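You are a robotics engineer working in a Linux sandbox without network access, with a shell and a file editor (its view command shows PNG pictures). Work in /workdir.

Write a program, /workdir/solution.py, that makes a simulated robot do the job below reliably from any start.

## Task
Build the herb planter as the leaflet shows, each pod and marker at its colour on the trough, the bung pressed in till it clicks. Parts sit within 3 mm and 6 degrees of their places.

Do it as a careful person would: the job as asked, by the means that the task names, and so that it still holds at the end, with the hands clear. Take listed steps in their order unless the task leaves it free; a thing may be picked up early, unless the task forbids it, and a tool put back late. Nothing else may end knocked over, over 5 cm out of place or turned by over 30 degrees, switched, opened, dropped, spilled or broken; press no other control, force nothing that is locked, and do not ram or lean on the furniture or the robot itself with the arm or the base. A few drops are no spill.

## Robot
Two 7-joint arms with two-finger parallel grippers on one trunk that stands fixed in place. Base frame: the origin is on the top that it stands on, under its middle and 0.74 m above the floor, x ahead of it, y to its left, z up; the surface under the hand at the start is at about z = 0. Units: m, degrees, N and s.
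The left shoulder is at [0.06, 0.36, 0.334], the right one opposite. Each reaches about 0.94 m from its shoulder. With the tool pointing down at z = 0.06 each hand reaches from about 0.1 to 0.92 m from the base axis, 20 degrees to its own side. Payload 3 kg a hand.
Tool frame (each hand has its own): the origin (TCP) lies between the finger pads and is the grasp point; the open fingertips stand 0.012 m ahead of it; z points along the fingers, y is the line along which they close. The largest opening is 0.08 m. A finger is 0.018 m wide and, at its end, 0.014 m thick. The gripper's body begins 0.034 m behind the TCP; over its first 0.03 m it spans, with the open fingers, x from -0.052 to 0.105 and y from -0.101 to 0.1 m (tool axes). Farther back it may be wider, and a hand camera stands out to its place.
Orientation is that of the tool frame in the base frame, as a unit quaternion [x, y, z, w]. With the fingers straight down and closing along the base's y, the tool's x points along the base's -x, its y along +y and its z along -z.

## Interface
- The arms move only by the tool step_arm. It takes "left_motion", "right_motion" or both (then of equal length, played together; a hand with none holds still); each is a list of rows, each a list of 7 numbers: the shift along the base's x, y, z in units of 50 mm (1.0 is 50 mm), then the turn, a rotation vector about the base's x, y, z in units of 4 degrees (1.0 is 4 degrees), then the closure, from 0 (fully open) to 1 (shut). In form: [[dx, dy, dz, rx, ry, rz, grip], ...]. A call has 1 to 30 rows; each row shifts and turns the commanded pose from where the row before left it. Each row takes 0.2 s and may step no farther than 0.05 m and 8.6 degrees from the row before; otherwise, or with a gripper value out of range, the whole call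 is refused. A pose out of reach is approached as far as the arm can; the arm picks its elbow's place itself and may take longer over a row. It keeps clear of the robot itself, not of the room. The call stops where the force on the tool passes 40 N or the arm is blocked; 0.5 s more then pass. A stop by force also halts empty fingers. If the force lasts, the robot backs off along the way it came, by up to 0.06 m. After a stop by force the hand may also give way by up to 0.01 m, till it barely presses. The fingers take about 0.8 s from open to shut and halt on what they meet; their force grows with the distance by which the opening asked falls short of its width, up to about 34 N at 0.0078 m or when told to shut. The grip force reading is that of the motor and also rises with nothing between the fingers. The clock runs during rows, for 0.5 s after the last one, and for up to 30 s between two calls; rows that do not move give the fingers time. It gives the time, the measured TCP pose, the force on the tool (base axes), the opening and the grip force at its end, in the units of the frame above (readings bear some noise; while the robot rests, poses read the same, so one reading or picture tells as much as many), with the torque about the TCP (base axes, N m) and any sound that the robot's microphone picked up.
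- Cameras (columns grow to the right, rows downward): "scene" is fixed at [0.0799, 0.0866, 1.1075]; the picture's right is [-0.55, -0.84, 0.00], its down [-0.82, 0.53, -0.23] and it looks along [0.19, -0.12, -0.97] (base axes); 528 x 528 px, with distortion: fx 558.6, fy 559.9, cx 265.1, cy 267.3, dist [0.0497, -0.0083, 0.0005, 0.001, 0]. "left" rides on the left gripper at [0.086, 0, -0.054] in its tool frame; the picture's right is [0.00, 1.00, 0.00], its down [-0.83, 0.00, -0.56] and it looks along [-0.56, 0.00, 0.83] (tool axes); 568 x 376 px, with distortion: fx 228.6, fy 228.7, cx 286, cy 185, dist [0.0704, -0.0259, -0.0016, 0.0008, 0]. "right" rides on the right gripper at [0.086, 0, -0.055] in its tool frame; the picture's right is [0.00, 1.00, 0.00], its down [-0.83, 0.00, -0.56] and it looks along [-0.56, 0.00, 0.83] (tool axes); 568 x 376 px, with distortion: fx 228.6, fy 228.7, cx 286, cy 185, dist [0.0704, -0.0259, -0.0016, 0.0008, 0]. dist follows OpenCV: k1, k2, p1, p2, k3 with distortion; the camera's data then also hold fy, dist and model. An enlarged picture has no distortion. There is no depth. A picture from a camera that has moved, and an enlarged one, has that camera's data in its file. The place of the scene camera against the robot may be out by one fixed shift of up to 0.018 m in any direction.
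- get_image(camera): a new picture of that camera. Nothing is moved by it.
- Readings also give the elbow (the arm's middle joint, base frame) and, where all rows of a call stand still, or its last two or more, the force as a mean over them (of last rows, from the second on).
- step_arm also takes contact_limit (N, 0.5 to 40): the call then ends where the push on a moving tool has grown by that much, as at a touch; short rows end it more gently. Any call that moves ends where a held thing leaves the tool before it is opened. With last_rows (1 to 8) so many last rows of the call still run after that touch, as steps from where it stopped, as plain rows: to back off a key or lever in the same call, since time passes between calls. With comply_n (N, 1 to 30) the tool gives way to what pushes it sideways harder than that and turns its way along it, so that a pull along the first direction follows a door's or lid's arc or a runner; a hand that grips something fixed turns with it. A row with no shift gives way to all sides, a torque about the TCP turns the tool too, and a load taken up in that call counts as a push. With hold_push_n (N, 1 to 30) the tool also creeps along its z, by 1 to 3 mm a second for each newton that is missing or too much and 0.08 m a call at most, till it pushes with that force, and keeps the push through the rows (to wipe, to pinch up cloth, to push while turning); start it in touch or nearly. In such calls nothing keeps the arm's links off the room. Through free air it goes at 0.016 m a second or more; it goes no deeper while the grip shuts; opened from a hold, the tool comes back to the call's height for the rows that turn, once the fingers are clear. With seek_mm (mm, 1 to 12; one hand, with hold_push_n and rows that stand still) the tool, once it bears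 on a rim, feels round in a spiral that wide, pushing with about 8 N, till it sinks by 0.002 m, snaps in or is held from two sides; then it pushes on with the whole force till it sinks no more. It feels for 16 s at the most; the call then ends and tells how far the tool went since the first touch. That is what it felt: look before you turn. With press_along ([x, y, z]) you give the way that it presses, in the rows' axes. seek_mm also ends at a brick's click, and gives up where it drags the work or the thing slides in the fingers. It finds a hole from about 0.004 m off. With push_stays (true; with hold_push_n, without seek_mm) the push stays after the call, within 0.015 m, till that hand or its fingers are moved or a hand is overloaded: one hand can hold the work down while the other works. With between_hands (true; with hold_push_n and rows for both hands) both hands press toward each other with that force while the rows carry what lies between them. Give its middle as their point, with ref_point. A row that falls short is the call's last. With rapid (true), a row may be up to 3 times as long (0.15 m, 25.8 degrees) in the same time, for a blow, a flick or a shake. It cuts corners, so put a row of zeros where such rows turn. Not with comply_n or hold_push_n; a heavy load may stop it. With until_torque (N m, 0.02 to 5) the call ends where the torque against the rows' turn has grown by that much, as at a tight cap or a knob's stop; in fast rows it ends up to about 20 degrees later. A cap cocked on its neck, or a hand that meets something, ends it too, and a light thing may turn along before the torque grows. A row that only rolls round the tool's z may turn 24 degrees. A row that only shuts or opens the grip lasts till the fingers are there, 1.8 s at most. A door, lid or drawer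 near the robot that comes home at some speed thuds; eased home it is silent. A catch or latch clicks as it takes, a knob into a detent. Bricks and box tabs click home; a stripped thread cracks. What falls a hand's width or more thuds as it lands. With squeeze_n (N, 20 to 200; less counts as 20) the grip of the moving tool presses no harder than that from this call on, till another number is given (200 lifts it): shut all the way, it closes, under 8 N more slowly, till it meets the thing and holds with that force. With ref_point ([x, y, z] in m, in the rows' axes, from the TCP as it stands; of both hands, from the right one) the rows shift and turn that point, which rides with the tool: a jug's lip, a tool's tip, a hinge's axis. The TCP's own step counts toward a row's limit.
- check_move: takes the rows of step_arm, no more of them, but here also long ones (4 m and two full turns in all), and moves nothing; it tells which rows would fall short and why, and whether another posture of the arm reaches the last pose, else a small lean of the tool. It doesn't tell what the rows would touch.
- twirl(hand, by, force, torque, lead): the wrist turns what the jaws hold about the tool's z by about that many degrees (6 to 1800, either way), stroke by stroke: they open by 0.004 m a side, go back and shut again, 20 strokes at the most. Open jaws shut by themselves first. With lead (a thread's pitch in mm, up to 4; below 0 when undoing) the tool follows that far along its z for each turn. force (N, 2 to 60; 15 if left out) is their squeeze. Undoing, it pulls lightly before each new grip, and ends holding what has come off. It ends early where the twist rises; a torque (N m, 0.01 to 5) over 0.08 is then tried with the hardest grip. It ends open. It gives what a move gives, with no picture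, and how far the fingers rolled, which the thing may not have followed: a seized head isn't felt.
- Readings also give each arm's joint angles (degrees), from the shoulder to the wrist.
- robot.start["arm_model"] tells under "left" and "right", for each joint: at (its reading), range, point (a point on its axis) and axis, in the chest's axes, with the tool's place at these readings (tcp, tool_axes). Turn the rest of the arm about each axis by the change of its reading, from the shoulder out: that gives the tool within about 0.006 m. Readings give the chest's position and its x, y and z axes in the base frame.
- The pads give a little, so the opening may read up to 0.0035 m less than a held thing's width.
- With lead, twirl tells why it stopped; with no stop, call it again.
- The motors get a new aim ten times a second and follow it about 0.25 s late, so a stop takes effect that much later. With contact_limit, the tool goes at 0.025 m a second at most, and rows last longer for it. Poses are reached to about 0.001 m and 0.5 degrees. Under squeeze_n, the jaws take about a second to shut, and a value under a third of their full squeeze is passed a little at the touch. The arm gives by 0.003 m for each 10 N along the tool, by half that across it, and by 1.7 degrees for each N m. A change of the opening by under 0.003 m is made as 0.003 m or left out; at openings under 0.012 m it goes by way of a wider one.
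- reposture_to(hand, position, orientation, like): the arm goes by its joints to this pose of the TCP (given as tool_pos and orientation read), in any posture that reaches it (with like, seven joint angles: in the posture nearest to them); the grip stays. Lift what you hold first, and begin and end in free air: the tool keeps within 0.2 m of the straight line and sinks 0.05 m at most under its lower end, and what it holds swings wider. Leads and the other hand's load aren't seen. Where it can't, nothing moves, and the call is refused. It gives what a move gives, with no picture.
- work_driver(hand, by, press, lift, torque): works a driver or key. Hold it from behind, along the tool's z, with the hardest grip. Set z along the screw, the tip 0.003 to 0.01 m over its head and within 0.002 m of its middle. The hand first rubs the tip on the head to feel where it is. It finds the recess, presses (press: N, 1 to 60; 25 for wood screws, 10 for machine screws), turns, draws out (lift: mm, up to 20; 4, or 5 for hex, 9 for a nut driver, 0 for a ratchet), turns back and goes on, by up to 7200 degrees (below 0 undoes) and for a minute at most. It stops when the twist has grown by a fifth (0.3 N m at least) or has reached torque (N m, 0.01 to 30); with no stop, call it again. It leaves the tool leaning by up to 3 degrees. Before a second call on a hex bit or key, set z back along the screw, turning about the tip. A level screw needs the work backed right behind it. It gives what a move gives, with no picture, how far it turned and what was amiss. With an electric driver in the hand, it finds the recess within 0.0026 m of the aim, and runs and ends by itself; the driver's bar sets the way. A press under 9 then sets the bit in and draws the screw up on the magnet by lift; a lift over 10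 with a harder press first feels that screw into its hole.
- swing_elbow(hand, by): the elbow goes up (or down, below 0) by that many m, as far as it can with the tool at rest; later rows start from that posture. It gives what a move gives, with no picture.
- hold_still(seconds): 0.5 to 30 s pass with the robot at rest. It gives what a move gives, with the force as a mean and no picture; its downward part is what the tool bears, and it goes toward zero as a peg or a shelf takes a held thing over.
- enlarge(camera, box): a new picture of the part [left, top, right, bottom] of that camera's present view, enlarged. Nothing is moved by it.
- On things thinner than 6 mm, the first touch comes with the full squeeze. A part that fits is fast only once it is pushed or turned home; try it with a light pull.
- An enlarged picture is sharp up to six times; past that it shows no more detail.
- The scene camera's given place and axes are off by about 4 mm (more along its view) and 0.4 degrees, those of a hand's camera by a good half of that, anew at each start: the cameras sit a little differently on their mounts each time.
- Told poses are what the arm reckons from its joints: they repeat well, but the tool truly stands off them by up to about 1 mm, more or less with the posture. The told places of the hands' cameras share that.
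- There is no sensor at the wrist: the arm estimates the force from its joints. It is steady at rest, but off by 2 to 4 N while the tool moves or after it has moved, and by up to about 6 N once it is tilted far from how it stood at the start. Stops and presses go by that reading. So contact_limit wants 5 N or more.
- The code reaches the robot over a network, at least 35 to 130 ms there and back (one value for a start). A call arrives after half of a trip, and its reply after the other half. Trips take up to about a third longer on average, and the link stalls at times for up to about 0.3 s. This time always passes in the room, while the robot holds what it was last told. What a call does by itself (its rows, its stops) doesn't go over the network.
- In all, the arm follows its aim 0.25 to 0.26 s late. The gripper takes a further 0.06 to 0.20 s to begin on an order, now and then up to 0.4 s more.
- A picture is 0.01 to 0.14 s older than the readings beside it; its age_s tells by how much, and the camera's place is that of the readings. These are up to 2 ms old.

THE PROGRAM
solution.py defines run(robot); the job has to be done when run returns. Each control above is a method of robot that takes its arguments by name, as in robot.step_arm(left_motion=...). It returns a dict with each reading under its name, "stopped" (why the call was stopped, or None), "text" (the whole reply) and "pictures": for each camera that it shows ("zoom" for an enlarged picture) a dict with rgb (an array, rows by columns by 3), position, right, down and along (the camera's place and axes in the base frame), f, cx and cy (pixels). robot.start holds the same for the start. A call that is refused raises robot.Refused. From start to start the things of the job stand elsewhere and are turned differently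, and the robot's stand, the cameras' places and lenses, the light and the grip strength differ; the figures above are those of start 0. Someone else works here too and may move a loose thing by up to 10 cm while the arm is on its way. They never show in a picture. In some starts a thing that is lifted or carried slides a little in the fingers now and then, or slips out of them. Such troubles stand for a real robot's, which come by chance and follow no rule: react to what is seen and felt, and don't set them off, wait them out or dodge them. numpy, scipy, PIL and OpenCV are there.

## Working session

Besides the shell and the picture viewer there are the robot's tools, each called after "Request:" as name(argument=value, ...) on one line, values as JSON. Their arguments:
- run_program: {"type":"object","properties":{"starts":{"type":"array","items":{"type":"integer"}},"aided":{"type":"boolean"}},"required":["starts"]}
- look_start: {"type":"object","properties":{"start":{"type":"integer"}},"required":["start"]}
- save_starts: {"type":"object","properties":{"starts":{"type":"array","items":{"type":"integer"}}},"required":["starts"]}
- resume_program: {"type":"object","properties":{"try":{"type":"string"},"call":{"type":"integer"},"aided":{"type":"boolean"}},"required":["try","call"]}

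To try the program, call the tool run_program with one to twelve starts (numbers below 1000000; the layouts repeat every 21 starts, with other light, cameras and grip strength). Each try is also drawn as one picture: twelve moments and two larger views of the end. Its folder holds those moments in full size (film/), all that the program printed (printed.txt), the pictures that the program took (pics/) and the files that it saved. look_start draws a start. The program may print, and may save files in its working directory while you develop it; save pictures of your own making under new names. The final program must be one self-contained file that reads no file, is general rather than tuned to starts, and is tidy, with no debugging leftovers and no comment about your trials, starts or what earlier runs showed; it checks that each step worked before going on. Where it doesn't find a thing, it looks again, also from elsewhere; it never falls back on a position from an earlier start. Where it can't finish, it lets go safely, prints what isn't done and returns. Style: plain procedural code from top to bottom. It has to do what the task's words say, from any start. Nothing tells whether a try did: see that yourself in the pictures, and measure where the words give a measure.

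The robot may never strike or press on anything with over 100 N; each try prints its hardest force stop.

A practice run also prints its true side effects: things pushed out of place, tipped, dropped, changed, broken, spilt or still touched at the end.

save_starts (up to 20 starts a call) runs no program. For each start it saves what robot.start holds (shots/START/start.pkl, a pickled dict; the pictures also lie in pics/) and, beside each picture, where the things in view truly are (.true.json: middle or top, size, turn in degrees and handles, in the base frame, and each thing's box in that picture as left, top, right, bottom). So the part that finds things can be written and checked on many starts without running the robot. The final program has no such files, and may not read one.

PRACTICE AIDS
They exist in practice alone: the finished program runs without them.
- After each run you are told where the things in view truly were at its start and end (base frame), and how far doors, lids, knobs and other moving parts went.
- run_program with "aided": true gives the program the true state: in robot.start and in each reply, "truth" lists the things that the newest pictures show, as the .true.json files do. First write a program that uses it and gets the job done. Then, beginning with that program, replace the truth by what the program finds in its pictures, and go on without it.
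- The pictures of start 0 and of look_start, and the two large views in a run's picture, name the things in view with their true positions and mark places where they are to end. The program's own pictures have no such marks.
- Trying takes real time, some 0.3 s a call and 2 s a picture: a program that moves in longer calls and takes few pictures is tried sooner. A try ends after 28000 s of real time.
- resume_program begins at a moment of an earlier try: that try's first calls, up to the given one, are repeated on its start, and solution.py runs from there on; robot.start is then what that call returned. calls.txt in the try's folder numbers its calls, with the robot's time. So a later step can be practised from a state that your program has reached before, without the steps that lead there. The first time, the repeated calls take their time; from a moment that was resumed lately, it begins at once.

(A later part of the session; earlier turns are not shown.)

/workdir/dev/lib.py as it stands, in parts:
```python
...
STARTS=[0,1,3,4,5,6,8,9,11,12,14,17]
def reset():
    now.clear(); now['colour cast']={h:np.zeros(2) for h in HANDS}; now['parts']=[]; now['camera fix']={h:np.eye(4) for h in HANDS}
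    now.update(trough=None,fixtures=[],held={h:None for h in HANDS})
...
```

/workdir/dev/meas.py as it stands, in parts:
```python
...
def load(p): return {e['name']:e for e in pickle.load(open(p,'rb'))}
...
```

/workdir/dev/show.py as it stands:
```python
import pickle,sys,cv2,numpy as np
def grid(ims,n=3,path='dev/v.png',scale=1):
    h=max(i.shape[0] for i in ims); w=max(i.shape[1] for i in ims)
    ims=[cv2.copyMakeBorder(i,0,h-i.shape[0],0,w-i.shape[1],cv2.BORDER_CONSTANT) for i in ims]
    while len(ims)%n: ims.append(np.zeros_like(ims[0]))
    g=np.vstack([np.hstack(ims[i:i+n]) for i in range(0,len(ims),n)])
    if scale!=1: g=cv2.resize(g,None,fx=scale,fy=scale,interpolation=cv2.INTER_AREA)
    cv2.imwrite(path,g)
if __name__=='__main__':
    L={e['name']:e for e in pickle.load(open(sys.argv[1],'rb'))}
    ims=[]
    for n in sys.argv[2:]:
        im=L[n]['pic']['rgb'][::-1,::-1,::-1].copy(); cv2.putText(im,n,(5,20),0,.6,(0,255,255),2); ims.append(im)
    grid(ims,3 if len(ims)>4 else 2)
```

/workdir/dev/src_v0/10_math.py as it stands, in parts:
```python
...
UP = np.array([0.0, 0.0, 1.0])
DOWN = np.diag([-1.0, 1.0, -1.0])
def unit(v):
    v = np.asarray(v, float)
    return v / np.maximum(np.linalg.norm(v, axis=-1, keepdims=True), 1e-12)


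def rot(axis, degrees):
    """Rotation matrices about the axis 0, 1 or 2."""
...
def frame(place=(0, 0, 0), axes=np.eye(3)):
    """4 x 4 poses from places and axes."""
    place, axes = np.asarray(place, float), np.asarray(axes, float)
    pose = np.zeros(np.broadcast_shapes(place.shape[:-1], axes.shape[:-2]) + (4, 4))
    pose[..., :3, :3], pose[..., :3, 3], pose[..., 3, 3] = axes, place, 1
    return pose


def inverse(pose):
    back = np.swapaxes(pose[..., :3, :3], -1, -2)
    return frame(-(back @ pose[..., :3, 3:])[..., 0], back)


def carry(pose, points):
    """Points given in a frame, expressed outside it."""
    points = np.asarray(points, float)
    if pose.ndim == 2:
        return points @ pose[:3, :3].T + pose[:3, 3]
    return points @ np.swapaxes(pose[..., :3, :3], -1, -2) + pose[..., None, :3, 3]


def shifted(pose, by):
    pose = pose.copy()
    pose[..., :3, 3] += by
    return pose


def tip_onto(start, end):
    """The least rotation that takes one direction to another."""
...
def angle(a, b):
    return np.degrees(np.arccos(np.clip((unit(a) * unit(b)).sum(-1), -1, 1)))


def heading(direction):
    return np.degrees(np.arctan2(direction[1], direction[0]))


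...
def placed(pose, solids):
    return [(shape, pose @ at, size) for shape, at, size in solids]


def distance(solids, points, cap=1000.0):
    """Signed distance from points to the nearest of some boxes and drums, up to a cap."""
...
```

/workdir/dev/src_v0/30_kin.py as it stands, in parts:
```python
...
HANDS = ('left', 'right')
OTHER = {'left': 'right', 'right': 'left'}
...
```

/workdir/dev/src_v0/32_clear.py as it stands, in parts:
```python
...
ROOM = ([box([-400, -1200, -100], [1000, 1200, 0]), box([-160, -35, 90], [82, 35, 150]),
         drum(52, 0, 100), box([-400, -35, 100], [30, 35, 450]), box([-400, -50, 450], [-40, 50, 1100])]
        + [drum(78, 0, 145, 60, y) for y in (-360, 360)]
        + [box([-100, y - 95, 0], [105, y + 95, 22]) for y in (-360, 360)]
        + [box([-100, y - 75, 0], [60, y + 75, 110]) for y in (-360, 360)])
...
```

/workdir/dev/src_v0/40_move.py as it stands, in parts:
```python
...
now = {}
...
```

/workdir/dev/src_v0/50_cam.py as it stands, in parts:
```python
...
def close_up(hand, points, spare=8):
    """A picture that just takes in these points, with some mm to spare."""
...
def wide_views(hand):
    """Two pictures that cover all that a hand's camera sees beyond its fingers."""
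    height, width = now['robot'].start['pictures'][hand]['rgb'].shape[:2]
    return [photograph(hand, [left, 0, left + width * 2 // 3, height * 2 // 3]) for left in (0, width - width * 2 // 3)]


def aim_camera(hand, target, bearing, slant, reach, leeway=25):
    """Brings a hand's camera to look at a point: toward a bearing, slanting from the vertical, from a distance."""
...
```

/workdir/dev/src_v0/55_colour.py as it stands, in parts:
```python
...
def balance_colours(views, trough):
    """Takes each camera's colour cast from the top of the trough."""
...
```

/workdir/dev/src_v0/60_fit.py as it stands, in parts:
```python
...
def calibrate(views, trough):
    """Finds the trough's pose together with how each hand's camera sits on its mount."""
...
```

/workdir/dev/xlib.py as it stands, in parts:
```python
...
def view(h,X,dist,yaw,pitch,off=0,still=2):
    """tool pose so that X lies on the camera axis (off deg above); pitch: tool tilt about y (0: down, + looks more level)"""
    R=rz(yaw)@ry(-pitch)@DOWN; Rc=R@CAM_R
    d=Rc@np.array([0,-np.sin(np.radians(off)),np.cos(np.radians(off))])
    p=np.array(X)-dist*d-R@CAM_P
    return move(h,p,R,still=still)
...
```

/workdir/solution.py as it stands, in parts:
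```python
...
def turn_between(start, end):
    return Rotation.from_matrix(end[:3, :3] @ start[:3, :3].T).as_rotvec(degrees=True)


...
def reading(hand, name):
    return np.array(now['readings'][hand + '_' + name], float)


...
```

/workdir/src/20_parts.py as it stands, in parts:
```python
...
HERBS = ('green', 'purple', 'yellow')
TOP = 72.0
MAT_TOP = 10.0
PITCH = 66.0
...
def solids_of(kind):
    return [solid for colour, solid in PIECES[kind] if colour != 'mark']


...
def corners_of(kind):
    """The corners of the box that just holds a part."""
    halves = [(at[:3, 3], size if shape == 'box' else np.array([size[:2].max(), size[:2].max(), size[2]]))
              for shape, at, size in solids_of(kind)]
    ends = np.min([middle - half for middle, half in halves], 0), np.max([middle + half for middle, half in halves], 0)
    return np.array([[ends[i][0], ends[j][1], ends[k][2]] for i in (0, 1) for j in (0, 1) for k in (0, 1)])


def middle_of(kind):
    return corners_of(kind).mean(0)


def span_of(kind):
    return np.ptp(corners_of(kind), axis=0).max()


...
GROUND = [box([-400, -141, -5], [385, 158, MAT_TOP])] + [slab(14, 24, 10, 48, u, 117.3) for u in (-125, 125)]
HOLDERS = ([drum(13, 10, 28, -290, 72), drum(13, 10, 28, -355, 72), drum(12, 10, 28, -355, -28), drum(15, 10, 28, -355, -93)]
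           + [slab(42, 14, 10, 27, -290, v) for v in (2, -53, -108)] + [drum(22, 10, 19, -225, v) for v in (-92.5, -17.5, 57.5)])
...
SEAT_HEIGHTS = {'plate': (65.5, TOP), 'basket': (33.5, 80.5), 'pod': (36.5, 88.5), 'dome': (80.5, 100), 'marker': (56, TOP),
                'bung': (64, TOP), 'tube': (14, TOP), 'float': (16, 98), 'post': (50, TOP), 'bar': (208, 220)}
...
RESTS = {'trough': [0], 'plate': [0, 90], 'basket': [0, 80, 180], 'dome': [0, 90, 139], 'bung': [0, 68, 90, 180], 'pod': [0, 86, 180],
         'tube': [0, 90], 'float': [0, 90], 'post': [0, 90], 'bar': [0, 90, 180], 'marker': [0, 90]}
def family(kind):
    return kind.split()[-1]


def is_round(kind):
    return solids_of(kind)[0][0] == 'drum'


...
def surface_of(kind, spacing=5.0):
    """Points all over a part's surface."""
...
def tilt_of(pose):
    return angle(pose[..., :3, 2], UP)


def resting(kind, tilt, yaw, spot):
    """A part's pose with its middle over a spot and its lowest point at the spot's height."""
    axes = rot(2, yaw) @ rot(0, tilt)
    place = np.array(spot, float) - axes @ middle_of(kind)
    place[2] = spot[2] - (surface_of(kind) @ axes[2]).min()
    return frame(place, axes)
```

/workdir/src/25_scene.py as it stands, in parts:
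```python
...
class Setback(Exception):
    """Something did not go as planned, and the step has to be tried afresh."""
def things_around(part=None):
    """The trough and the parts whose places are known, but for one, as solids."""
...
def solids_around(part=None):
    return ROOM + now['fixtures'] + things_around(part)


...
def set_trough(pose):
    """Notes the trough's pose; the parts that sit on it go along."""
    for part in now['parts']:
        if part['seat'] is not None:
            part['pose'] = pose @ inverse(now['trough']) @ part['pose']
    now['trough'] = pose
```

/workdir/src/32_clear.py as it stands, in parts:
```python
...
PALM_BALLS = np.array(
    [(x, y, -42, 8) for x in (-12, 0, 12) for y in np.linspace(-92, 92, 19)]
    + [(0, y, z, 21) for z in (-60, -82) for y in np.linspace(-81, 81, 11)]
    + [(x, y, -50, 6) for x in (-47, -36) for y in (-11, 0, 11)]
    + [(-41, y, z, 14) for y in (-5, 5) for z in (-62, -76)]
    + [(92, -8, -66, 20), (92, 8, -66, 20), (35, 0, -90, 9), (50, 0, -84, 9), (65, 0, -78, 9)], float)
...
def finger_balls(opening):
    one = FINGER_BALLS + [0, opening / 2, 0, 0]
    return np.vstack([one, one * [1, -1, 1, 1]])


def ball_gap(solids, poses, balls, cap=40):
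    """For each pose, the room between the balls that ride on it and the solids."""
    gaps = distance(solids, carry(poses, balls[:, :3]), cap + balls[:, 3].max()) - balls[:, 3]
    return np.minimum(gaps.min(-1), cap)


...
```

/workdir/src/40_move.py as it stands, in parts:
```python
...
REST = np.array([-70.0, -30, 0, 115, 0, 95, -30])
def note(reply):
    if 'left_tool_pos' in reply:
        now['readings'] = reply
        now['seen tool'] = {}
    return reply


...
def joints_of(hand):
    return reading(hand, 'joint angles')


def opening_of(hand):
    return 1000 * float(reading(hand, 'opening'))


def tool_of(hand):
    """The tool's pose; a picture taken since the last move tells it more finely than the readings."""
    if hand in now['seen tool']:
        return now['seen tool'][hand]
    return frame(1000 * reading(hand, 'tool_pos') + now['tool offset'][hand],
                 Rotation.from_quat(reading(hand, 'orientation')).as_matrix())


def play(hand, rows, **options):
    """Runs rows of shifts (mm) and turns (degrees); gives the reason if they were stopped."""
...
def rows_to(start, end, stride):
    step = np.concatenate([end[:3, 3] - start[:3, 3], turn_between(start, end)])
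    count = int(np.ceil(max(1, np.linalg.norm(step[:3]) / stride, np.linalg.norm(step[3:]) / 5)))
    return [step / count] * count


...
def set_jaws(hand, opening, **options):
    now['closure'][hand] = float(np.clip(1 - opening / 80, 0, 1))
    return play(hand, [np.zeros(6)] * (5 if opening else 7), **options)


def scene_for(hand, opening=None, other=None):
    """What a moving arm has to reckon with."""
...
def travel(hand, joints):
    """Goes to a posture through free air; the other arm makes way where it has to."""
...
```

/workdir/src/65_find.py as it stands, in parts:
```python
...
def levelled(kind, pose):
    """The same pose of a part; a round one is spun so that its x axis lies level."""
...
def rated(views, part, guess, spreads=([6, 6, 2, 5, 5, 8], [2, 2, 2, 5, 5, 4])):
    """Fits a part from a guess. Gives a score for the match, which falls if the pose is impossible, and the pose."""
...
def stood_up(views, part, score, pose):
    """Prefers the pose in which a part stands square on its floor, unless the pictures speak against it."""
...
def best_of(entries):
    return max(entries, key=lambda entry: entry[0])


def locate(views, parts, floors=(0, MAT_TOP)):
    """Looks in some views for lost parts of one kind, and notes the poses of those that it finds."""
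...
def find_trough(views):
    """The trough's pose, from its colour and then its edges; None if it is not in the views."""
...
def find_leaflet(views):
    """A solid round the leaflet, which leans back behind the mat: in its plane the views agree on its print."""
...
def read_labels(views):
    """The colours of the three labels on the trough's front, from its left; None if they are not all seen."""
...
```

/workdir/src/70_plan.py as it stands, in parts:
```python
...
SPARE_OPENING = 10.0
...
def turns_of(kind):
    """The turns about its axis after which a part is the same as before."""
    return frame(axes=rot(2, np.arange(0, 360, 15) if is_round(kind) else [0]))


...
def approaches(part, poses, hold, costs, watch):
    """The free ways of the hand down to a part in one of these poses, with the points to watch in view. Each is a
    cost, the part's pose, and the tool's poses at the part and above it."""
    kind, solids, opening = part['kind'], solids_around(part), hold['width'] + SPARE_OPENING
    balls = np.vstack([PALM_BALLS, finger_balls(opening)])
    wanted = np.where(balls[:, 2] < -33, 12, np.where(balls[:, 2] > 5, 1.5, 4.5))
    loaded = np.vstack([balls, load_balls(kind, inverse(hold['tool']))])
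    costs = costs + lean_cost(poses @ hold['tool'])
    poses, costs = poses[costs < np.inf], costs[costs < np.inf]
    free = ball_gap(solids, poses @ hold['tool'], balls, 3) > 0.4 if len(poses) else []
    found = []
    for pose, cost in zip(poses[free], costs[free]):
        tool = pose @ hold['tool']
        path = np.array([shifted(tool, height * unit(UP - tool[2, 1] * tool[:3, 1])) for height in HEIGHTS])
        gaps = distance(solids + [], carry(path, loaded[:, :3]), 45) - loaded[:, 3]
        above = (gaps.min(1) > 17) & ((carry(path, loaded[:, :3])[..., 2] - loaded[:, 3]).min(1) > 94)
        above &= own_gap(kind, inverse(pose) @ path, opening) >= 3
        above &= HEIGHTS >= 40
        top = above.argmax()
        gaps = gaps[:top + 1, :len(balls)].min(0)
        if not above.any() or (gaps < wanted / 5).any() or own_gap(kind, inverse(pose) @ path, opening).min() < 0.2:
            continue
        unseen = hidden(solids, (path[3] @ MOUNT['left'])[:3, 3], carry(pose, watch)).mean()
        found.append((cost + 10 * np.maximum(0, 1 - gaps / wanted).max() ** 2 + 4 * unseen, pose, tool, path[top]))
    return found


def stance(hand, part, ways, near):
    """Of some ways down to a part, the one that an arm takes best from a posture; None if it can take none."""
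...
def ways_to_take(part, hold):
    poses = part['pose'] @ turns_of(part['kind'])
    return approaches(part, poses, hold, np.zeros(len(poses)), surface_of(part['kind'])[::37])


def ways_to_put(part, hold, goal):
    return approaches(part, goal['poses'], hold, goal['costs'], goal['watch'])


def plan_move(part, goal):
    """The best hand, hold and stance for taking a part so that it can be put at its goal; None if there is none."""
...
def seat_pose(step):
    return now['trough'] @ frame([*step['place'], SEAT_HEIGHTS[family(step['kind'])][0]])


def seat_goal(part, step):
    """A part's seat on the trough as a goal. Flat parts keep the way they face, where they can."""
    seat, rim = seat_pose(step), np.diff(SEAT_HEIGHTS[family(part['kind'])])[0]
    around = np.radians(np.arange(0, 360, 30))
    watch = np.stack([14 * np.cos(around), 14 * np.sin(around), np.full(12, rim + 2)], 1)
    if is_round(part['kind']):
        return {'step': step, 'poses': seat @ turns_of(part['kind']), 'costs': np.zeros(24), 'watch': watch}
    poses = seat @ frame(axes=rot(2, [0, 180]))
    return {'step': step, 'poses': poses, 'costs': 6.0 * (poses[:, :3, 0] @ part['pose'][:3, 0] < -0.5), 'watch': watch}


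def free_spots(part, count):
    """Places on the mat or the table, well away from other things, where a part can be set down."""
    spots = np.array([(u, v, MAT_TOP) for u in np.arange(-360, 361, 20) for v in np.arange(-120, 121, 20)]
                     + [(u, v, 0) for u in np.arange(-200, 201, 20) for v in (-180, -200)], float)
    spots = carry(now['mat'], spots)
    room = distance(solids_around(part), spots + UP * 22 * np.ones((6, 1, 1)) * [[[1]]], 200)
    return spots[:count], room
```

```bash
cd /workdir && df -h . | tail -1 && python3 - <<'E'
p='src/70_plan.py'; s=open(p).read()
a=s.index("def seat_goal")
s=s[:a]+'''def seat_goal(part, step):
    """A part's seat on the trough as a goal. Flat parts keep the way they face, where they can, and where the fingers
    would be in the way a part may be let go just short of its seat."""
    seat, depth = seat_pose(step), depth_of(part['kind'])
    around = np.radians(np.arange(0, 360, 30))
    watch = np.stack([14 * np.cos(around), 14 * np.sin(around), np.full(12, depth + 2)], 1)
    poses = seat @ (turns_of(part['kind']) if is_round(part['kind']) else frame(axes=rot(2, [0, 180])))
    costs = 6.0 * (poses[:, :3, 0] @ part['pose'][:3, 0] < -0.5) * (not is_round(part['kind']))
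    shorts = [short for short in (0, 2.5, 6) if short < depth / 3]
    return {'step': step, 'poses': np.concatenate([shifted(poses, short * UP) for short in shorts]),
            'costs': np.concatenate([costs + 1.5 * short for short in shorts]), 'watch': watch}


def free_spots(part, count):
    """Places on the mat or the table, well away from other things, where a part can be set down."""
    spots = [(u, v, MAT_TOP) for u in range(-360, 341, 20) for v in range(-100, 121, 20)]
    spots = carry(now['mat'], spots + [(u, v, 0) for u in range(-200, 321, 20) for v in (-185, -205)])
    room = distance(ROOM[1:] + now['fixtures'][1:] + things_around(part), spots + 15 * UP, 110)
    merit = room - np.linalg.norm(spots - part['pose'][:3, 3], axis=1) / 12 - np.maximum(0, 260 - spots[:, 0]) / 5
    merit[room < span_of(part['kind']) / 2 + 15] = -np.inf
    chosen = []
    while len(chosen) < count and merit.max() > -np.inf:
        chosen.append(spots[merit.argmax()])
        merit[np.linalg.norm(spots - chosen[-1], axis=1) < 70] = -np.inf
    return chosen


def spot_goal(part, tilt):
    """Free spots as a goal, with a part resting there at a tilt or so near it that it settles."""
    kind, poses, costs = part['kind'], [], []
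    for rank, spot in enumerate(free_spots(part, 3)):
        for off in (0, 10) if tilt == 0 else (0, -10, 10):
            for spin in (90, 270) if is_round(kind) and tilt + off else (0,):
                poses += [resting(kind, tilt + off, yaw, spot) @ frame(axes=rot(2, spin)) for yaw in range(0, 360, 30)]
                costs += [rank + abs(off) / 4] * 12
    return {'step': None, 'poses': np.array(poses).reshape(-1, 4, 4), 'costs': np.array(costs), 'watch': middle_of(kind)[None]}
'''
s=s.replace("solids + [], carry","solids, carry")
open(p,'w').write(s)
p='src/20_parts.py'; s=open(p).read()
s=s.replace('''def is_round(kind)''','''def depth_of(kind):
    """How far a part goes down from the rim to its seat."""
    bottom, rim = SEAT_HEIGHTS[family(kind)]
    return rim - bottom


def is_round(kind)''')
open(p,'w').write(s)
E
cat > src/75_survey.py <<'E'
# ---------------------------------------------------------------- looking round

# The hand, the point that it looks at (in the mat's frame), and the bearing, slant and distance of its view.
VIEWPOINTS = [('left', (0, 20, 40), 0, 42, 340), ('left', (-60, 0, 40), -90, 12, 400), ('left', (-200, -30, 40), 180, 15, 390),
              ('right', (250, 0, 40), 0, 25, 400), ('right', (290, 0, 40), 70, 8, 420), ('right', (40, 0, 40), 100, 30, 380),
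              ('right', (230, -20, 40), 180, 15, 400)]
MORE_VIEWPOINTS = [('right', (0, -50, 30), 15, 45, 300), ('right', (150, -170, 0), -150, 10, 340), ('left', (-280, 0, 30), 20, 25, 360),
                   ('left', (-120, -160, 0), 160, 10, 340), ('right', (400, 30, 0), -40, 20, 380), ('left', (0, 110, 30), -90, 0, 330)]
SEARCH_ORDER = ['plate', 'bar', 'post', 'float', 'tube', 'pod', 'marker', 'bung', 'dome', 'basket']


def views_from(hand, target, bearing, slant, reach):
    return wide_views(hand) if aim_camera(hand, np.array(target, float), bearing, slant, reach) else []


def views_over_mat(hand, target, *sight):
    return views_from(hand, carry(now['mat'], target), *sight)


def lost_parts():
    return [part for part in now['parts'] if part['pose'] is None]


def locate_lost(views, floors=(0, MAT_TOP)):
    for kind in sorted(dict.fromkeys(part['kind'] for part in lost_parts()), key=lambda kind: SEARCH_ORDER.index(family(kind))):
        locate(views, [part for part in lost_parts() if part['kind'] == kind], floors)


def sight_trough():
    """Looks down on the table from high up until the trough is seen; gives the views."""
    views = []
    for hand, target, bearing in (('left', (330, -90, 30), 0), ('left', (330, 60, 30), -60), ('right', (330, -240, 30), 60)):
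        views += views_from(hand, target, bearing, 5, 470)
        trough = find_trough(views) if views else None
        if trough is not None:
            return views, trough
    return views, None


def survey():
    """Finds the trough, the leaflet and the parts, and gives the order of the herbs' labels; None if that fails."""
    views, trough = sight_trough()
    if trough is None:
        return None
    now['mat'] = trough
    for viewpoint in VIEWPOINTS:
        views += views_over_mat(*viewpoint)
    now['mat'] = now['trough'] = calibrate(views, trough)
    balance_colours(views, now['trough'])
    fixtures = placed(now['mat'], GROUND + HOLDERS) + [find_leaflet(views)]
    for viewpoint in MORE_VIEWPOINTS + [None]:
        now['fixtures'] = fixtures
        locate_lost(views)
        herbs = read_labels(views)
        if viewpoint is None or (herbs and not lost_parts()):
            return herbs
        now['fixtures'] = fixtures + UNSEEN[:2]
        views += views_over_mat(*viewpoint)


def search(part):
    """Looks for a lost part: round the place where it was last seen, then everywhere."""
    spot = np.array([*part['last seen'][:2], 30])
    hand = 'left' if spot[1] > now['mat'][1, 3] else 'right'
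    inward = -90 if hand == 'left' else 90
    sights = [(hand, spot, inward, 5, 340), (hand, spot, 0, 25, 340), (hand, spot, 180, 15, 340), (OTHER[hand], spot, -inward, 15, 380)]
    sights += [(hand, carry(now['mat'], target), *sight) for hand, target, *sight in VIEWPOINTS + MORE_VIEWPOINTS]
    views = []
    for count, sight in enumerate(sights, 1):
        views += views_from(*sight)
        if count in (2, 4, 8, 11, len(sights)) and views:
            locate_lost(views)
            if part['pose'] is None:
                locate_lost(views, (14, TOP, SEAT_HEIGHTS['dome'][0]))
            if part['pose'] is not None:
                return
    raise Setback('the %s is nowhere to be seen' % part['kind'])
E
cat > src/80_handle.py <<'E'
# ---------------------------------------------------------------- taking and placing

GENTLE_GRIP, FIRM_GRIP = 20, 200
TOUCH = 7
BUNG_PUSH = 30


def box_of(part):
    return carry(part['pose'], corners_of(part['kind']))


def lose(part, why):
    part.update({'last seen': carry(part['pose'], middle_of(part['kind'])), 'pose': None, 'seat': None})
    raise Setback('the %s %s' % (part['kind'], why))


def go_to(hand, joints):
    if not travel(hand, joints):
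        raise Setback('the %s arm found no free way' % hand)
    play(hand, [np.zeros(6)])


def come_down(hand, tool, way, height, stride=5):
    """Lines the tool up with a pose where it is, then comes down along a way to a height over it; stops at a touch."""
    start = tool_of(hand)
    above = shifted(tool, way * max(height, (start[:3, 3] - tool[:3, 3]) @ way))
    rows = rows_to(start, above, 5) + rows_to(above, shifted(tool, way * height), stride)
    return play(hand, rows + [np.zeros(6)], contact_limit=TOUCH + 2)


def rise(hand):
    """Takes a hand, with what it holds, straight up until it is clear of everything."""
    scene = scene_for(hand)
    tools = np.array([shifted(tool_of(hand), height * UP) for height in range(0, 260, 10)])
    clear = ball_gap(scene['solids'], tools, scene['balls']) > 19
    if not clear[0]:
        top = tools[clear.argmax() if clear.any() else 12]
        slow = shifted(tools[0], UP * min(18, top[2, 3] - tools[0][2, 3]))
        play(hand, rows_to(tools[0], slow, 6) + rows_to(slow, top, 15) + [np.zeros(6)])


def refit(views, part, spreads):
    """Corrects a loose part's pose from close views; if it is no longer there, it counts as lost."""
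    score, pose = stood_up(views, part, *rated(views, part, part['pose'], spreads))
    if score < LIKELY:
        lose(part, 'is not where it was')
    part['pose'] = levelled(part['kind'], pose)


def take(part, plan):
    """Looks at a part from above, then from nearer, grips it and lifts it."""
    hand, hold, kind = plan['hand'], plan['hold'], part['kind']
    set_jaws(hand, hold['width'] + SPARE_OPENING)
    go_to(hand, plan['joints'])
    pose, way, views = plan['pose'], unit((plan['top'] - plan['tool'])[:3, 3]), []
    for height, spreads in ((24, [[6, 6, 2, 5, 5, 8], [2, 2, 1.5, 4, 4, 3]]), (0, [[1.5, 1.5, 1.5, 3, 3, 2]])):
        views.append(close_up(hand, box_of(part), 6 + height / 2))
        refit(views, part, spreads)
        pose = frame(part['pose'][:3, 3], tip_onto(pose[:3, 2], part['pose'][:3, 2]) @ pose[:3, :3]) if is_round(kind) else part['pose']
        tool = pose @ hold['tool']
        balls = np.vstack([PALM_BALLS, finger_balls(opening_of(hand))])
        if np.linalg.norm((tool - plan['tool'])[:3, 3]) > 12 or ball_gap(solids_around(part), tool, balls) < -1:
            raise Setback('the %s has to be taken another way' % kind)
        if come_down(hand, tool, way, height, 5 if height else 3):
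            if (tool_of(hand) - tool)[:3, 3] @ way > 3:
                raise Setback('the hand met something on its way to the %s' % kind)
            play(hand, [np.append(0.8 * way, np.zeros(3))])
    set_jaws(hand, 0, squeeze_n=FIRM_GRIP if kind in ('plate', 'bar', 'post', 'bung') else GENTLE_GRIP)
    if not -4 < opening_of(hand) - hold['width'] < 2:
        set_jaws(hand, max(opening_of(hand), hold['width']) + SPARE_OPENING)
        raise Setback('the fingers did not close on the %s' % kind)
    in_hand = inverse(tool_of(hand)) @ pose
    in_hand[1, 3] -= carry(in_hand, hold['tool'][:3, 3])[1]
    part.update({'in hand': in_hand, 'width': opening_of(hand), 'seat': None})
    now['held'][hand] = part
    rise(hand)
    check_held(hand)


def check_held(hand):
    part = now['held'][hand]
    part['pose'] = tool_of(hand) @ part['in hand']
    if opening_of(hand) < min(part['width'] / 2, part['width'] - 8) or (opening_of(hand) < part['width'] - 2 and part['width'] < 16):
        now['held'][hand] = None
        lose(part, 'has slipped out of the fingers')


def look_in_hand(hand, views):
    """Measures how the part sits in the fingers, where it may have slid."""
    part, tool = now['held'][hand], tool_of(hand)
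    fits = []
    for spreads in ([[0.8, 0.6, 0.8, 0.6, 0.5, 0.6]], [[5, 1, 7, 2, 12, 3], [1.5, 0.6, 1.5, 1, 3, 1]]):
        pose = tool @ part['in hand']
        for spread in spreads:
            pose, score, _ = fit(views, part['kind'], pose, spread, [], tool, 0.15)
        fits.append((score / (1.12 if fits else 1), pose))
    score, part['pose'] = best_of(fits)
    part['in hand'] = inverse(tool) @ part['pose']
    return score


def look_at_trough(views, hand):
    """The trough's pose as one hand's camera sees it from where it is."""
    part = now['held'][hand]
    hiders = [solid for other in now['parts'] if other['pose'] is not None
              for solid in placed(other['pose'], solids_of(other['kind']))]
    pose, score = now['trough'], 0
    pivot = frame(carry(now['trough'], [*carry(inverse(now['trough']), part['pose'][:3, 3])[:2], TOP]), now['trough'][:3, :3])
    for spread in ([2.5, 2.5, 1, 0.1, 0.1, 0.7], [0.7, 0.7, 0.7, 0.1, 0.1, 0.3]):
        pose, score, _ = fit(views, 'trough', pose, spread, hiders, pivot, 0.15)
    return score, pose


def seated(family_name):
    return [part for part in now['parts'] if family(part['kind']) == family_name and part['seat'] is not None]


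def aim_at_seat(views, hand, step, pose):
    """A planned pose at a seat, corrected by what close views show of the trough, or of the tube for the float."""
    score, trough = look_at_trough(views, hand)
    if score < 0.2:
        raise Setback('the trough is not where it was')
    pose = trough @ inverse(now['trough']) @ pose
    set_trough(trough)
    return pose


def sink(hand, bottom):
    """Goes straight down to a height, slowly at first, or until it touches; gives how far short of that it is."""
    start = tool_of(hand)
    way = max(0, start[2, 3] - bottom + 1.5)
    slow = shifted(start, -UP * min(10, way))
    play(hand, rows_to(start, slow, 1.5) + rows_to(slow, shifted(start, -UP * way), 4) + [np.zeros(6)], contact_limit=TOUCH)
    return tool_of(hand)[2, 3] - bottom


def let_go(hand):
    part = now['held'][hand]
    part['pose'] = levelled(part['kind'], tool_of(hand) @ part['in hand'])
    set_jaws(hand, part['width'] + SPARE_OPENING)
    now['held'][hand] = None
    rise(hand)


def put(hand, goal):
    """Carries the held part over its goal, looks, comes nearer, looks again, and lowers it until it sits."""
    part, step = now['held'][hand], goal['step']
    kind = part['kind']
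    hold = {'tool': inverse(part['in hand']), 'width': part['width']}
    chosen = stance(hand, part, ways_to_put(part, hold, goal), joints_of(hand))
    if chosen is None:
        raise Setback('the %s cannot be put there as it is held' % kind)
    go_to(hand, chosen['joints'])
    pose, depth = chosen['pose'], depth_of(kind) if step else 0
    short = pose[2, 3] - seat_pose(step)[2, 3] if step else 0
    pose = shifted(pose, -short * UP)
    for near in (False, True):
        check_held(hand)
        views = [close_up(hand, box_of(part))]
        if step:
            views.append(close_up(hand, carry(pose, [(x, y, depth) for x in (-40, 40) for y in (-40, 40)] + [(0, 0, depth + 25)])))
        look_in_hand(hand, views)
        if step:
            pose = aim_at_seat(views, hand, step, pose)
        if come_down(hand, pose @ inverse(part['in hand']), UP, depth + 6):
            raise Setback('the %s met something on its way down' % kind)
    check_held(hand)
    bottom = (pose @ inverse(part['in hand']))[2, 3]
    allowed = short + (depth - 2.5 if kind == 'bung' and step else 2)
    left = sink(hand, bottom)
    if step and left > allowed:
        play(hand, [np.zeros(6)] * 3, hold_push_n=10, seek_mm=3, press_along=[0, 0, -1])
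        left = sink(hand, bottom)
    check_held(hand)
    if step and left > allowed:
        raise Setback('the %s stuck %.0f mm short of its seat' % (kind, left))
    let_go(hand)
    if step:
        part.update(pose=levelled(kind, pose), seat=step)


def press_home(hand, part):
    """Presses the bung with the shut fingertips until it clicks."""
    hold = {'tool': frame([0, 0, corners_of('bung')[-1, 2] + depth_of('bung') + 14], DOWN), 'width': -SPARE_OPENING}
    chosen = stance(hand, part, ways_to_take(part, hold), joints_of(hand))
    if chosen is None:
        raise Setback('the bung cannot be reached')
    set_jaws(hand, 0, squeeze_n=GENTLE_GRIP)
    go_to(hand, chosen['joints'])
    come_down(hand, chosen['tool'], UP, 3)
    sink(hand, chosen['tool'][2, 3] - depth_of('bung') - 2)
    play(hand, [np.zeros(6)] * 12, hold_push_n=BUNG_PUSH, press_along=[0, 0, -1])
    rise(hand)


def confirm(hand, part):
    """Checks in a picture that a part sits at its seat."""
    seat = part['pose']
    views = [close_up(hand, box_of(part), 12)]
    pose, score, seen = fit(views, part['kind'], seat, [1.5, 1.5, 1.5, 2, 2, 1], solids_around(part))
    return score, pose
E
cat > src/90_run.py <<'E'
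# ---------------------------------------------------------------- the job

def steps_for(herbs):
    """The leaflet's steps in their order: the kind of part and its place on the trough."""
    pots = [(k * PITCH, 8) for k in (-1, 0, 1)]
    steps = ([('plate', (0, 8))] + [('basket', pot) for pot in pots] + [(herb + ' pod', pot) for herb, pot in zip(herbs, pots)]
             + [('dome', pot) for pot in pots] + [(herb + ' marker', (pot[0], -39)) for herb, pot in zip(herbs, pots)]
             + [('bung', (-121, -30)), ('tube', (121, -30)), ('float', (121, -30)), ('post', (148, 8)), ('post', (-148, 8)),
                ('bar', (0, 8))])
    return [{'kind': kind, 'place': place} for kind, place in steps]


def choose(step):
    """The part for a step and the plan for moving it: to its seat, or else to a spot where it lies better."""
    parts = [part for part in now['parts'] if part['kind'] == step['kind'] and part['seat'] is None]
    if all(part['pose'] is None for part in parts):
        search(parts[0])
    parts = [part for part in parts if part['pose'] is not None]
    plans = [(plan_move(part, seat_goal(part, step)), part) for part in parts]
    for tilt in RESTS[family(step['kind'])] if not any(plan for plan, _ in plans) else []:
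        plans = [(plan_move(part, spot_goal(part, tilt)), part) for part in parts if tilt < tilt_of(part['pose']) + 12]
        if any(plan for plan, _ in plans):
            break
    plans = [(plan, part) for plan, part in plans if plan]
    if not plans:
        raise Setback('no way was found to take the %s' % step['kind'])
    return min(plans, key=lambda entry: entry[0]['cost'])


def try_step(step):
    """One go at a step; tells whether its part now sits at its seat."""
    hand = next((hand for hand in HANDS if now['held'][hand]), None)
    if hand:
        part = now['held'][hand]
        goal = seat_goal(part, step)
    else:
        plan, part = choose(step)
        hand, goal = plan['hand'], plan['goal']
        take(part, plan)
    put(hand, goal)
    if goal['step'] is None:
        return False
    if part['kind'] == 'bung':
        press_home(hand, part)
    confirm(hand, part)
    return True


def do_step(step):
    for _ in range(6):
        try:
            if try_step(step):
                return True
        except Setback as setback:
            print('Trying again: %s.' % setback)
            for hand in HANDS:
                rise(hand)
    return False


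def run(robot):
    now.clear()
    now.update({'robot': robot, 'trough': None, 'fixtures': UNSEEN})
    for name, first in (('closure', 0), ('held', None), ('camera fix', np.eye(4)), ('tool offset', np.zeros(3)), ('colour cast', np.zeros(2))):
        now[name] = dict.fromkeys(HANDS, first)
    now['parts'] = [{'kind': step['kind'], 'pose': None, 'seat': None, 'last seen': np.array([330.0, -90, 0])} for step in steps_for(HERBS)]
    note(robot.start)
    travel('right', REST)
    herbs = survey()
    if herbs is None:
        print('Nothing is built: the trough or its labels could not be made out.')
        return
    for step in steps_for(herbs):
        if not do_step(step):
            print('Not done:', step)
            break
    for hand in HANDS:
        travel(hand, REST)
E
cat > dev/p1.py <<'E'
exec(open('/workdir/dev/lib.py').read())
def world(s):
    reset(); now.update(pickle.load(open(f'dev/world{s}.pkl','rb')))
    now['readings']={h+'_joint angles':REST for h in HANDS}
def desc(plan):
    H=plan['hold']['tool']; return '%s c%.0f lean%.0f yaw%.0f tau%.0f up%.0f'%(plan['hand'][0],plan['cost'],angle(plan['tool'][:3,2],-UP),heading(plan['tool'][:3,0]),angle(H[:3,2],-UP),(plan['top']-plan['tool'])[2,3])
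if __name__=='__main__':
  for s in (map(int,sys.argv[1:]) if sys.argv[1:] else STARTS):
    world(s); t00=time.time()
    for step in steps_for(HERBS):
        for k in range(4):
            t0=time.time()
            try: plan,part=choose(step)
            except Setback as e: print(s,e); break
            ch=stance(plan['hand'],part,ways_to_put(part,plan['hold'],plan['goal']),plan['joints'])
            print(s,step['kind'],'t%.0f'%tilt_of(part['pose']),desc(plan),'| put c%.0f lean%.0f yaw%.0f z%.1f up%.0f'%(ch['cost'],angle(ch['tool'][:3,2],-UP),heading(ch['tool'][:3,0]),ch['pose'][2,3],(ch['top']-ch['tool'])[2,3]),'' if plan['goal']['step'] else 'STAGE t%.0f %s'%(tilt_of(ch['pose']),carry(inverse(now['mat']),ch['pose'][:3,3]).round()),'%.1fs'%(time.time()-t0),flush=True)
            part['pose']=levelled(part['kind'],ch['pose'])
            if plan['goal']['step']: part['pose']=seat_pose(step); part['seat']=step; break
            t=min(RESTS[family(part['kind'])],key=lambda t:abs(t-tilt_of(part['pose'])))
            z=part['pose'][:3,2]; part['pose']=levelled(part['kind'],resting(part['kind'],t,heading(z)+90,[*part['pose'][:2,3],round(carry(part['pose'],surface_of(part['kind']))[:,2].min())]))
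    print(s,'total',time.time()-t00)
E
export OMP_NUM_THREADS=1 OPENBLAS_NUM_THREADS=1; timeout 550 python3 dev/p1.py 0
```

```text
/dev/vda        252G  1.9G   80G   3% /
0 plate t0 l c7 lean0 yaw169 tau0 up100 | put c2 lean0 yaw-177 z65.7 up40  0.5s
0 basket t0 r c9 lean7 yaw-169 tau8 up100 | put c3 lean7 yaw-87 z33.7 up70  14.0s
0 basket t0 l c12 lean0 yaw115 tau0 up100 | put c3 lean0 yaw123 z33.7 up70  10.0s
0 basket t0 l c15 lean15 yaw45 tau15 up100 | put c5 lean15 yaw93 z33.6 up70  7.6s
0 green pod t0 r c7 lean0 yaw-126 tau0 up100 | put c2 lean0 yaw-162 z36.7 up85  2.7s
0 purple pod t0 l c6 lean0 yaw-176 tau0 up100 | put c3 lean0 yaw153 z36.7 up85  1.6s
0 yellow pod t0 r c6 lean0 yaw-162 tau0 up100 | put c3 lean0 yaw168 z36.6 up85  2.2s
0 dome t0 r c4 lean0 yaw-153 tau0 up100 | put c2 lean0 yaw-102 z80.7 up40  15.5s
0 dome t0 r c8 lean8 yaw157 tau8 up100 | put c2 lean8 yaw-177 z80.7 up55  17.0s
0 dome t0 r c19 lean15 yaw-14 tau15 up100 | put c4 lean15 yaw-177 z80.6 up55  12.8s
0 green marker t0 r c15 lean7 yaw-177 tau8 up85 | put c3 lean7 yaw-177 z56.2 up70  0.7s
0 purple marker t0 r c18 lean0 yaw-177 tau0 up100 | put c3 lean0 yaw-177 z56.2 up70  0.8s
0 yellow marker t0 r c25 lean22 yaw3 tau23 up85 | put c12 lean22 yaw3 z56.2 up70  0.8s
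0 bung t0 l c11 lean0 yaw-169 tau0 up100 | put c4 lean0 yaw93 z64.2 up40  1.4s
0 tube t0 r c18 lean8 yaw-55 tau8 up100 | put c9 lean8 yaw33 z14.2 up85  3.1s
0 float t0 r c17 lean8 yaw-59 tau8 up100 | put c8 lean8 yaw18 z16.2 up120  3.2s
0 post t0 l c8 lean0 yaw143 tau0 up100 | put c4 lean0 yaw123 z50.1 up55  5.0s
0 post t0 l c6 lean0 yaw124 tau0 up100 | put c1 lean0 yaw108 z50.2 up55  0.8s
0 bar t0 l c6 lean0 yaw93 tau0 up145 | put c1 lean0 yaw93 z208.2 up40  0.2s
0 total 100.13109159469604
```

```bash
cd /workdir && cat > dev/tail.py <<'E'


# ======== development logging
import pickle as _pk, time as _tm, traceback as _tb
np.set_printoptions(precision=2,suppress=True,linewidth=190)
_LOG={'views':[],'fits':[],'events':[]}
_LOUD=[False]
def _t(): return '[%4d %3d]'%(now['readings'].get('t',0),len(_LOG['views']))
def _pv(p): return np.concatenate([p[:3,3],[tilt_of(p),heading(p[:3,0])]])
def _d(a,b): return np.concatenate([(inverse(a)@b)[:3,3],Rotation.from_matrix((inverse(a)@b)[:3,:3]).as_rotvec(degrees=True)])
def _state(): return {k:_pk.loads(_pk.dumps(now.get(k))) for k in ('parts','mat','trough','fixtures','camera fix','colour cast')}
def _wrap(name,before=None,after=None):
    f=globals()[name]
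    def g(*a,**k):
        c=before(*a,**k) if before else None
        r=f(*a,**k)
        if after: after(r,c,*a,**k)
        return r
    globals()[name]=g
def _photo(v,c,*a):
    v['id']=len(_LOG['views']); _LOG['views'].append({k:x for k,x in v.items() if k not in('rgb','smooth')})
_wrap('photograph',after=_photo)
def _note(r,c,reply):
    s=reply.get('sound') or reply.get('sounds')
    if reply.get('stopped') or s: print(_t(),'     stopped:',str(reply.get('stopped'))[:160],'sound:',s)
    if 'text' in reply: _LOG['events'].append((len(_LOG['views']),reply['text'],reply.get('truth')))
_wrap('note',after=_note)
def _ev(tag,part,views,**k): _LOG['fits'].append(dict(tag=tag,kind=part['kind'],pose=part['pose'],idx=[p is part for p in now['parts']].index(True),views=[v['id'] for v in views],state=_state(),**k))
def _survey(r,c):
    print(_t(),'survey',r,_pv(now['trough']),{h:_d(np.eye(4),now['camera fix'][h]) for h in HANDS})
    print('   ',' | '.join('%s %s'%(p['kind'],'LOST' if p['pose'] is None else '%.2f'%p['score']+(' t%d'%tilt_of(p['pose']) if tilt_of(p['pose'])>2 else '')) for p in now['parts'])); _LOG['world']=_state()
_wrap('survey',after=_survey)
_wrap('choose',before=lambda s:_tm.process_time(),after=lambda r,c,s:print(_t(),'== %s: %s cost %.0f lean %.0f yaw %.0f at %s %s (%.0fs)'%(s['kind'],r[0]['hand'],r[0]['cost'],angle(r[0]['tool'][:3,2],-UP),heading(r[0]['tool'][:3,0]),_pv(r[1]['pose']).round(),'' if r[0]['goal']['step'] else 'STAGE',_tm.process_time()-c)))
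_wrap('search',before=lambda p:print(_t(),'search',p['kind'],p['last seen']),after=lambda r,c,p:print(_t(),'  found',_pv(p['pose']),'%.2f'%p['score']))
def _stood(r,c,views,part,score,pose):
    if _LOUD[0]: print(_t(),'   refit %.2f (was %.2f)'%(r[0],part['score']),(r[1]-part['pose'])[:3,3],'tilt %.1f free %.2f/%.1f'%(tilt_of(r[1]),score,tilt_of(pose))); _ev('refit',dict.__call__(part) if 0 else part,views,result=r)
_wrap('stood_up',after=_stood)
_r0=refit
def refit(*a):
    _LOUD[0]=True
    try: return _r0(*a)
    finally: _LOUD[0]=False
_wrap('take',after=lambda r,c,p,plan:print(_t(),'   held %.1f'%p['width'],_d(inverse(plan['hold']['tool']),p['in hand'])))
def _lih(r,c,h,views):
    p=now['held'][h]; k=p['kind']; b=np.array([[0,0,0.],[0,0,corners_of(k)[-1,2]]]); d=carry(p['in hand'],b)-carry(c,b)
    print(_t(),'   in hand %.2f bottom %s top %s turn %s'%(r,d[0],d[1],turn_between(c,p['in hand']))); _ev('hand',p,views,prior=c,hand=h)
_wrap('look_in_hand',before=lambda h,v:now['held'][h]['in hand'],after=_lih)
_wrap('look_at_trough',after=lambda r,c,v,h:(print(_t(),'   trough %.2f'%r[0],_d(now['trough'],r[1])[[0,1,2,5]]),_ev('trough',now['held'][h],v,result=r,hand=h)))
def _sink(r,c,h,b):
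    p=now['held'][h]; print(_t(),'   sink left %.1f'%r,'F',reading(h,'contact_force'),'drift',(tool_of(h)-c)[:2,3],'at',carry(inverse(now['trough']),(tool_of(h)@p['in hand'])[:3,3]) if p else '','open %.1f'%opening_of(h))
_wrap('sink',before=lambda h,b:tool_of(h),after=_sink)
def _play(r,c,h,rows,**o):
    if 'hold_push_n' in o: print(_t(),'   push moved',(tool_of(h)-c)[:3,3],'F',reading(h,'contact_force'),'|',now['readings']['text'][:260].replace('\n',' ') if 'seek_mm' in o else '')
_wrap('play',before=lambda h,*a,**o:tool_of(h),after=_play)
_wrap('confirm',after=lambda r,c,h,p:(print(_t(),'   confirm %.2f'%r[0],_d(p['pose'],r[1])),_ev('confirm',p,[_LOG['views'][-1]|{'id':len(_LOG['views'])-1}],result=r)))
_run=run
def run(robot):
    try: _run(robot)
    except Exception: _tb.print_exc(); print(_tb.format_exc())
    finally:
        _LOG['end']=_state(); _pk.dump(_LOG,open('log.pkl','wb')); print('cpu %.0f'%_tm.process_time())
E
cat > dev/build.sh <<'E'
#!/bin/bash
# usage: build.sh [extra files]  -> solution.py
cd /workdir
python3 - "$@" <<'P'
import glob,sys
s='\n\n'.join(open(f).read() for f in sorted(glob.glob('src/*.py')))
for f in sys.argv[1:]: s+=open(f).read()
open('solution.py','w').write(s)
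compile(s,'solution.py','exec'); print(len(s.splitlines()),'lines')
P
E
chmod +x dev/build.sh
cat > dev/x1.py <<'E'

# explore the depths: accept any stop well below the rim, and go on deeper than guessed
_s1=sink
def sink(hand,bottom):
    p=now['held'][hand]
    if p is None or p['kind']=='bung': return _s1(hand,bottom)
    left=_s1(hand,bottom-(10 if p['kind'] in('post','pod') else 5))
    left=tool_of(hand)[2,3]-bottom
    if left<depth_of(p['kind'])-4 and abs(left)>0.7 and p['kind'] in ('plate','tube','post'):
        k=p['kind']; print('ADJUST',k,left)
        for o in {'plate':['basket','pod','dome'],'tube':['float'],'post':['bar']}[k]:
            if not seated(k): SEAT_HEIGHTS[o]=tuple(x+left+1 for x in SEAT_HEIGHTS[o])
        if not seated(k): SEAT_HEIGHTS[k]=(SEAT_HEIGHTS[k][0]+left+1,TOP)
        return 0
    return 0 if left<depth_of(p['kind'])-8 else left
E
dev/build.sh dev/tail.py dev/x1.py
```

```text
1822 lines
```

Request:
run_program(starts=[0], aided=true)

```text
start 0: the program ran to its end; ended at 231 s after 88 calls; force stops 0; side effects: none; picture: runs/016_start0/film.png
truly, at the start (base frame, m): herb planter trough middle [0.348, -0.083, 0.041], turned -87.0 degrees; pot plate middle [0.204, -0.101, 0.018], turned 79.0 degrees; pot basket middle [0.291, -0.34, 0.038], turned -77.0 degrees; seedling dome middle [0.258, -0.475, 0.037], turned 178.0 degrees; basil pod middle [0.319, 0.141, 0.042], turned -87.0 degrees; basil marker middle [0.28, 0.204, 0.034], turned -87.0 degrees; pot basket middle [0.221, -0.335, 0.038], turned 93.0 degrees; seedling dome middle [0.358, -0.452, 0.037], turned -9.0 degrees; thyme pod middle [0.46, 0.18, 0.042], turned -155.0 degrees; thyme marker middle [0.335, 0.207, 0.034],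 turned -87.0 degrees; pot basket middle [0.37, -0.299, 0.038], turned 141.0 degrees; seedling dome middle [0.489, -0.418, 0.037], turned -102.0 degrees; chives pod middle [0.254, 0.062, 0.042], turned -102.0 degrees; chives marker middle [0.225, 0.201, 0.034], turned -87.0 degrees; gauge tube middle [0.237, 0.267, 0.052], turned -87.0 degrees; level float middle [0.302, 0.27, 0.06], turned -87.0 degrees
truly, at the end (base frame, m): herb planter trough middle [0.346, -0.081, 0.041], turned -87.0 degrees; pot plate middle [0.354, -0.08, 0.074], turned 93.0 degrees; pot basket middle [0.291, -0.34, 0.038], turned -77.0 degrees; seedling dome middle [0.258, -0.475, 0.037], turned 178.0 degrees; basil pod middle [0.319, 0.141, 0.042], turned -87.0 degrees; basil marker middle [0.28, 0.204, 0.034], turned -87.0 degrees; pot basket middle [0.221, -0.335, 0.038], turned 93.0 degrees; seedling dome middle [0.358, -0.452, 0.037], turned -9.0 degrees; thyme pod middle [0.46, 0.18, 0.042], turned -155.0 degrees; thyme marker middle [0.335, 0.207, 0.034], turned -87.0 degrees; pot basket middle [0.418, -0.341, 0.038], turned 140.0 degrees; seedling dome middle [0.489, -0.418, 0.037], turned -102.0 degrees; chives pod middle [0.254, 0.062, 0.042], turned -102.0 degrees; chives marker middle [0.225, 0.201, 0.034], turned -87.0 degrees; gauge tube middle [0.237, 0.267, 0.052], turned -87.0 degrees; level float middle [0.302, 0.27, 0.06], turned -87.0 degrees
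-0.6] at [ 0.66  8.39 70.75] open 22.9
[ 107  22]      stopped: stopped in row 3 (left hand): it sank and bears again, or is held from two sides; the commanded pose is now the measured one sound: None
[ 107  22]    push moved [-1.4  1.8 -5.5] F [ 0.6 -0.3 -0.1] | t: 107.9 left_tool_pos: [0.352, -0.0482, 0.0793] left_orientation: [-0.025, 1.0, 0.001, 0.001] left_contact_force: [0.6, -0.3, -0.1] left_mean force: [0.42, 1.02, 6.58] left_moment: [0.1, 0.08, -0.01] left_opening: 0.0229 left_gripper_force: 33.9 left_joint an
[ 109  22]      stopped: stopped in row 3 (left hand): the force on the tool changed by as much as was asked; the commanded pose now lies on the row's line, as far along as the tool got sound: None
[ 109  22]    sink left 4.8 F [ 0.5 -0.5  0.6] drift [0.1 0. ] at [-1.11  7.27 65.46] open 22.9
[ 112  23]    confirm 0.71 [ 2.1   1.39 -0.11  0.28 -0.03 -0.01]
[ 112  23] == basket: left cost 10 lean 0 yaw -155 at [ 369. -297.   10.    0.   85.]  (14s)
[ 131  24]    refit 0.48 (was 0.43) [ 0.53 -0.72  0.6 ] tilt 0.2 free 0.48/0.9
[ 135  25]    refit 0.28 (was 0.43) [ 0.07  0.05 -0.04] tilt 0.1 free 0.28/0.8
[ 139  25]      stopped: stopped in row 11 (left hand): the force on the tool changed by as much as was asked; the commanded pose now lies on the row's line, as far along as the tool go sound: None
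Trying again: the hand met something on its way to the basket.
[ 140  25] == basket: right cost 8 lean 8 yaw -174 at [ 369. -298.   10.    0.  111.]  (14s)
[ 168  26]    refit 0.04 (was 0.43) [10.95 -4.05 -0.17] tilt 0.0 free 0.04/3.3
Trying again: the basket is not where it was.
[ 168  26] == basket: left cost 12 lean 0 yaw 48 at [ 290. -338.   10.    0.  123.]  (12s)
The left arm would not go there: it found no way there; nothing moved
Trying again: the left arm found no free way.
[ 187  26] == basket: left cost 11 lean 0 yaw 48 at [ 290. -338.   10.    0.  123.]  (11s)
The left arm would not go there: it found no way there; nothing moved
Trying again: the left arm found no free way.
[ 200  26] == basket: left cost 11 lean 0 yaw 48 at [ 290. -338.   10.    0.  123.]  (12s)
The left arm would not go there: it found no way there; nothing moved
Trying again: the left arm found no free way.
[ 214  26] == basket: left cost 11 lean 0 yaw 48 at [ 290. -338.   10.    0.  123.]  (11s)
The left arm would not go there: it found no way there; nothing moved
Trying again: the left arm found no free way.
Not done: {'kind': 'basket', 'place': (-66.0, 8)}
cpu 122
```

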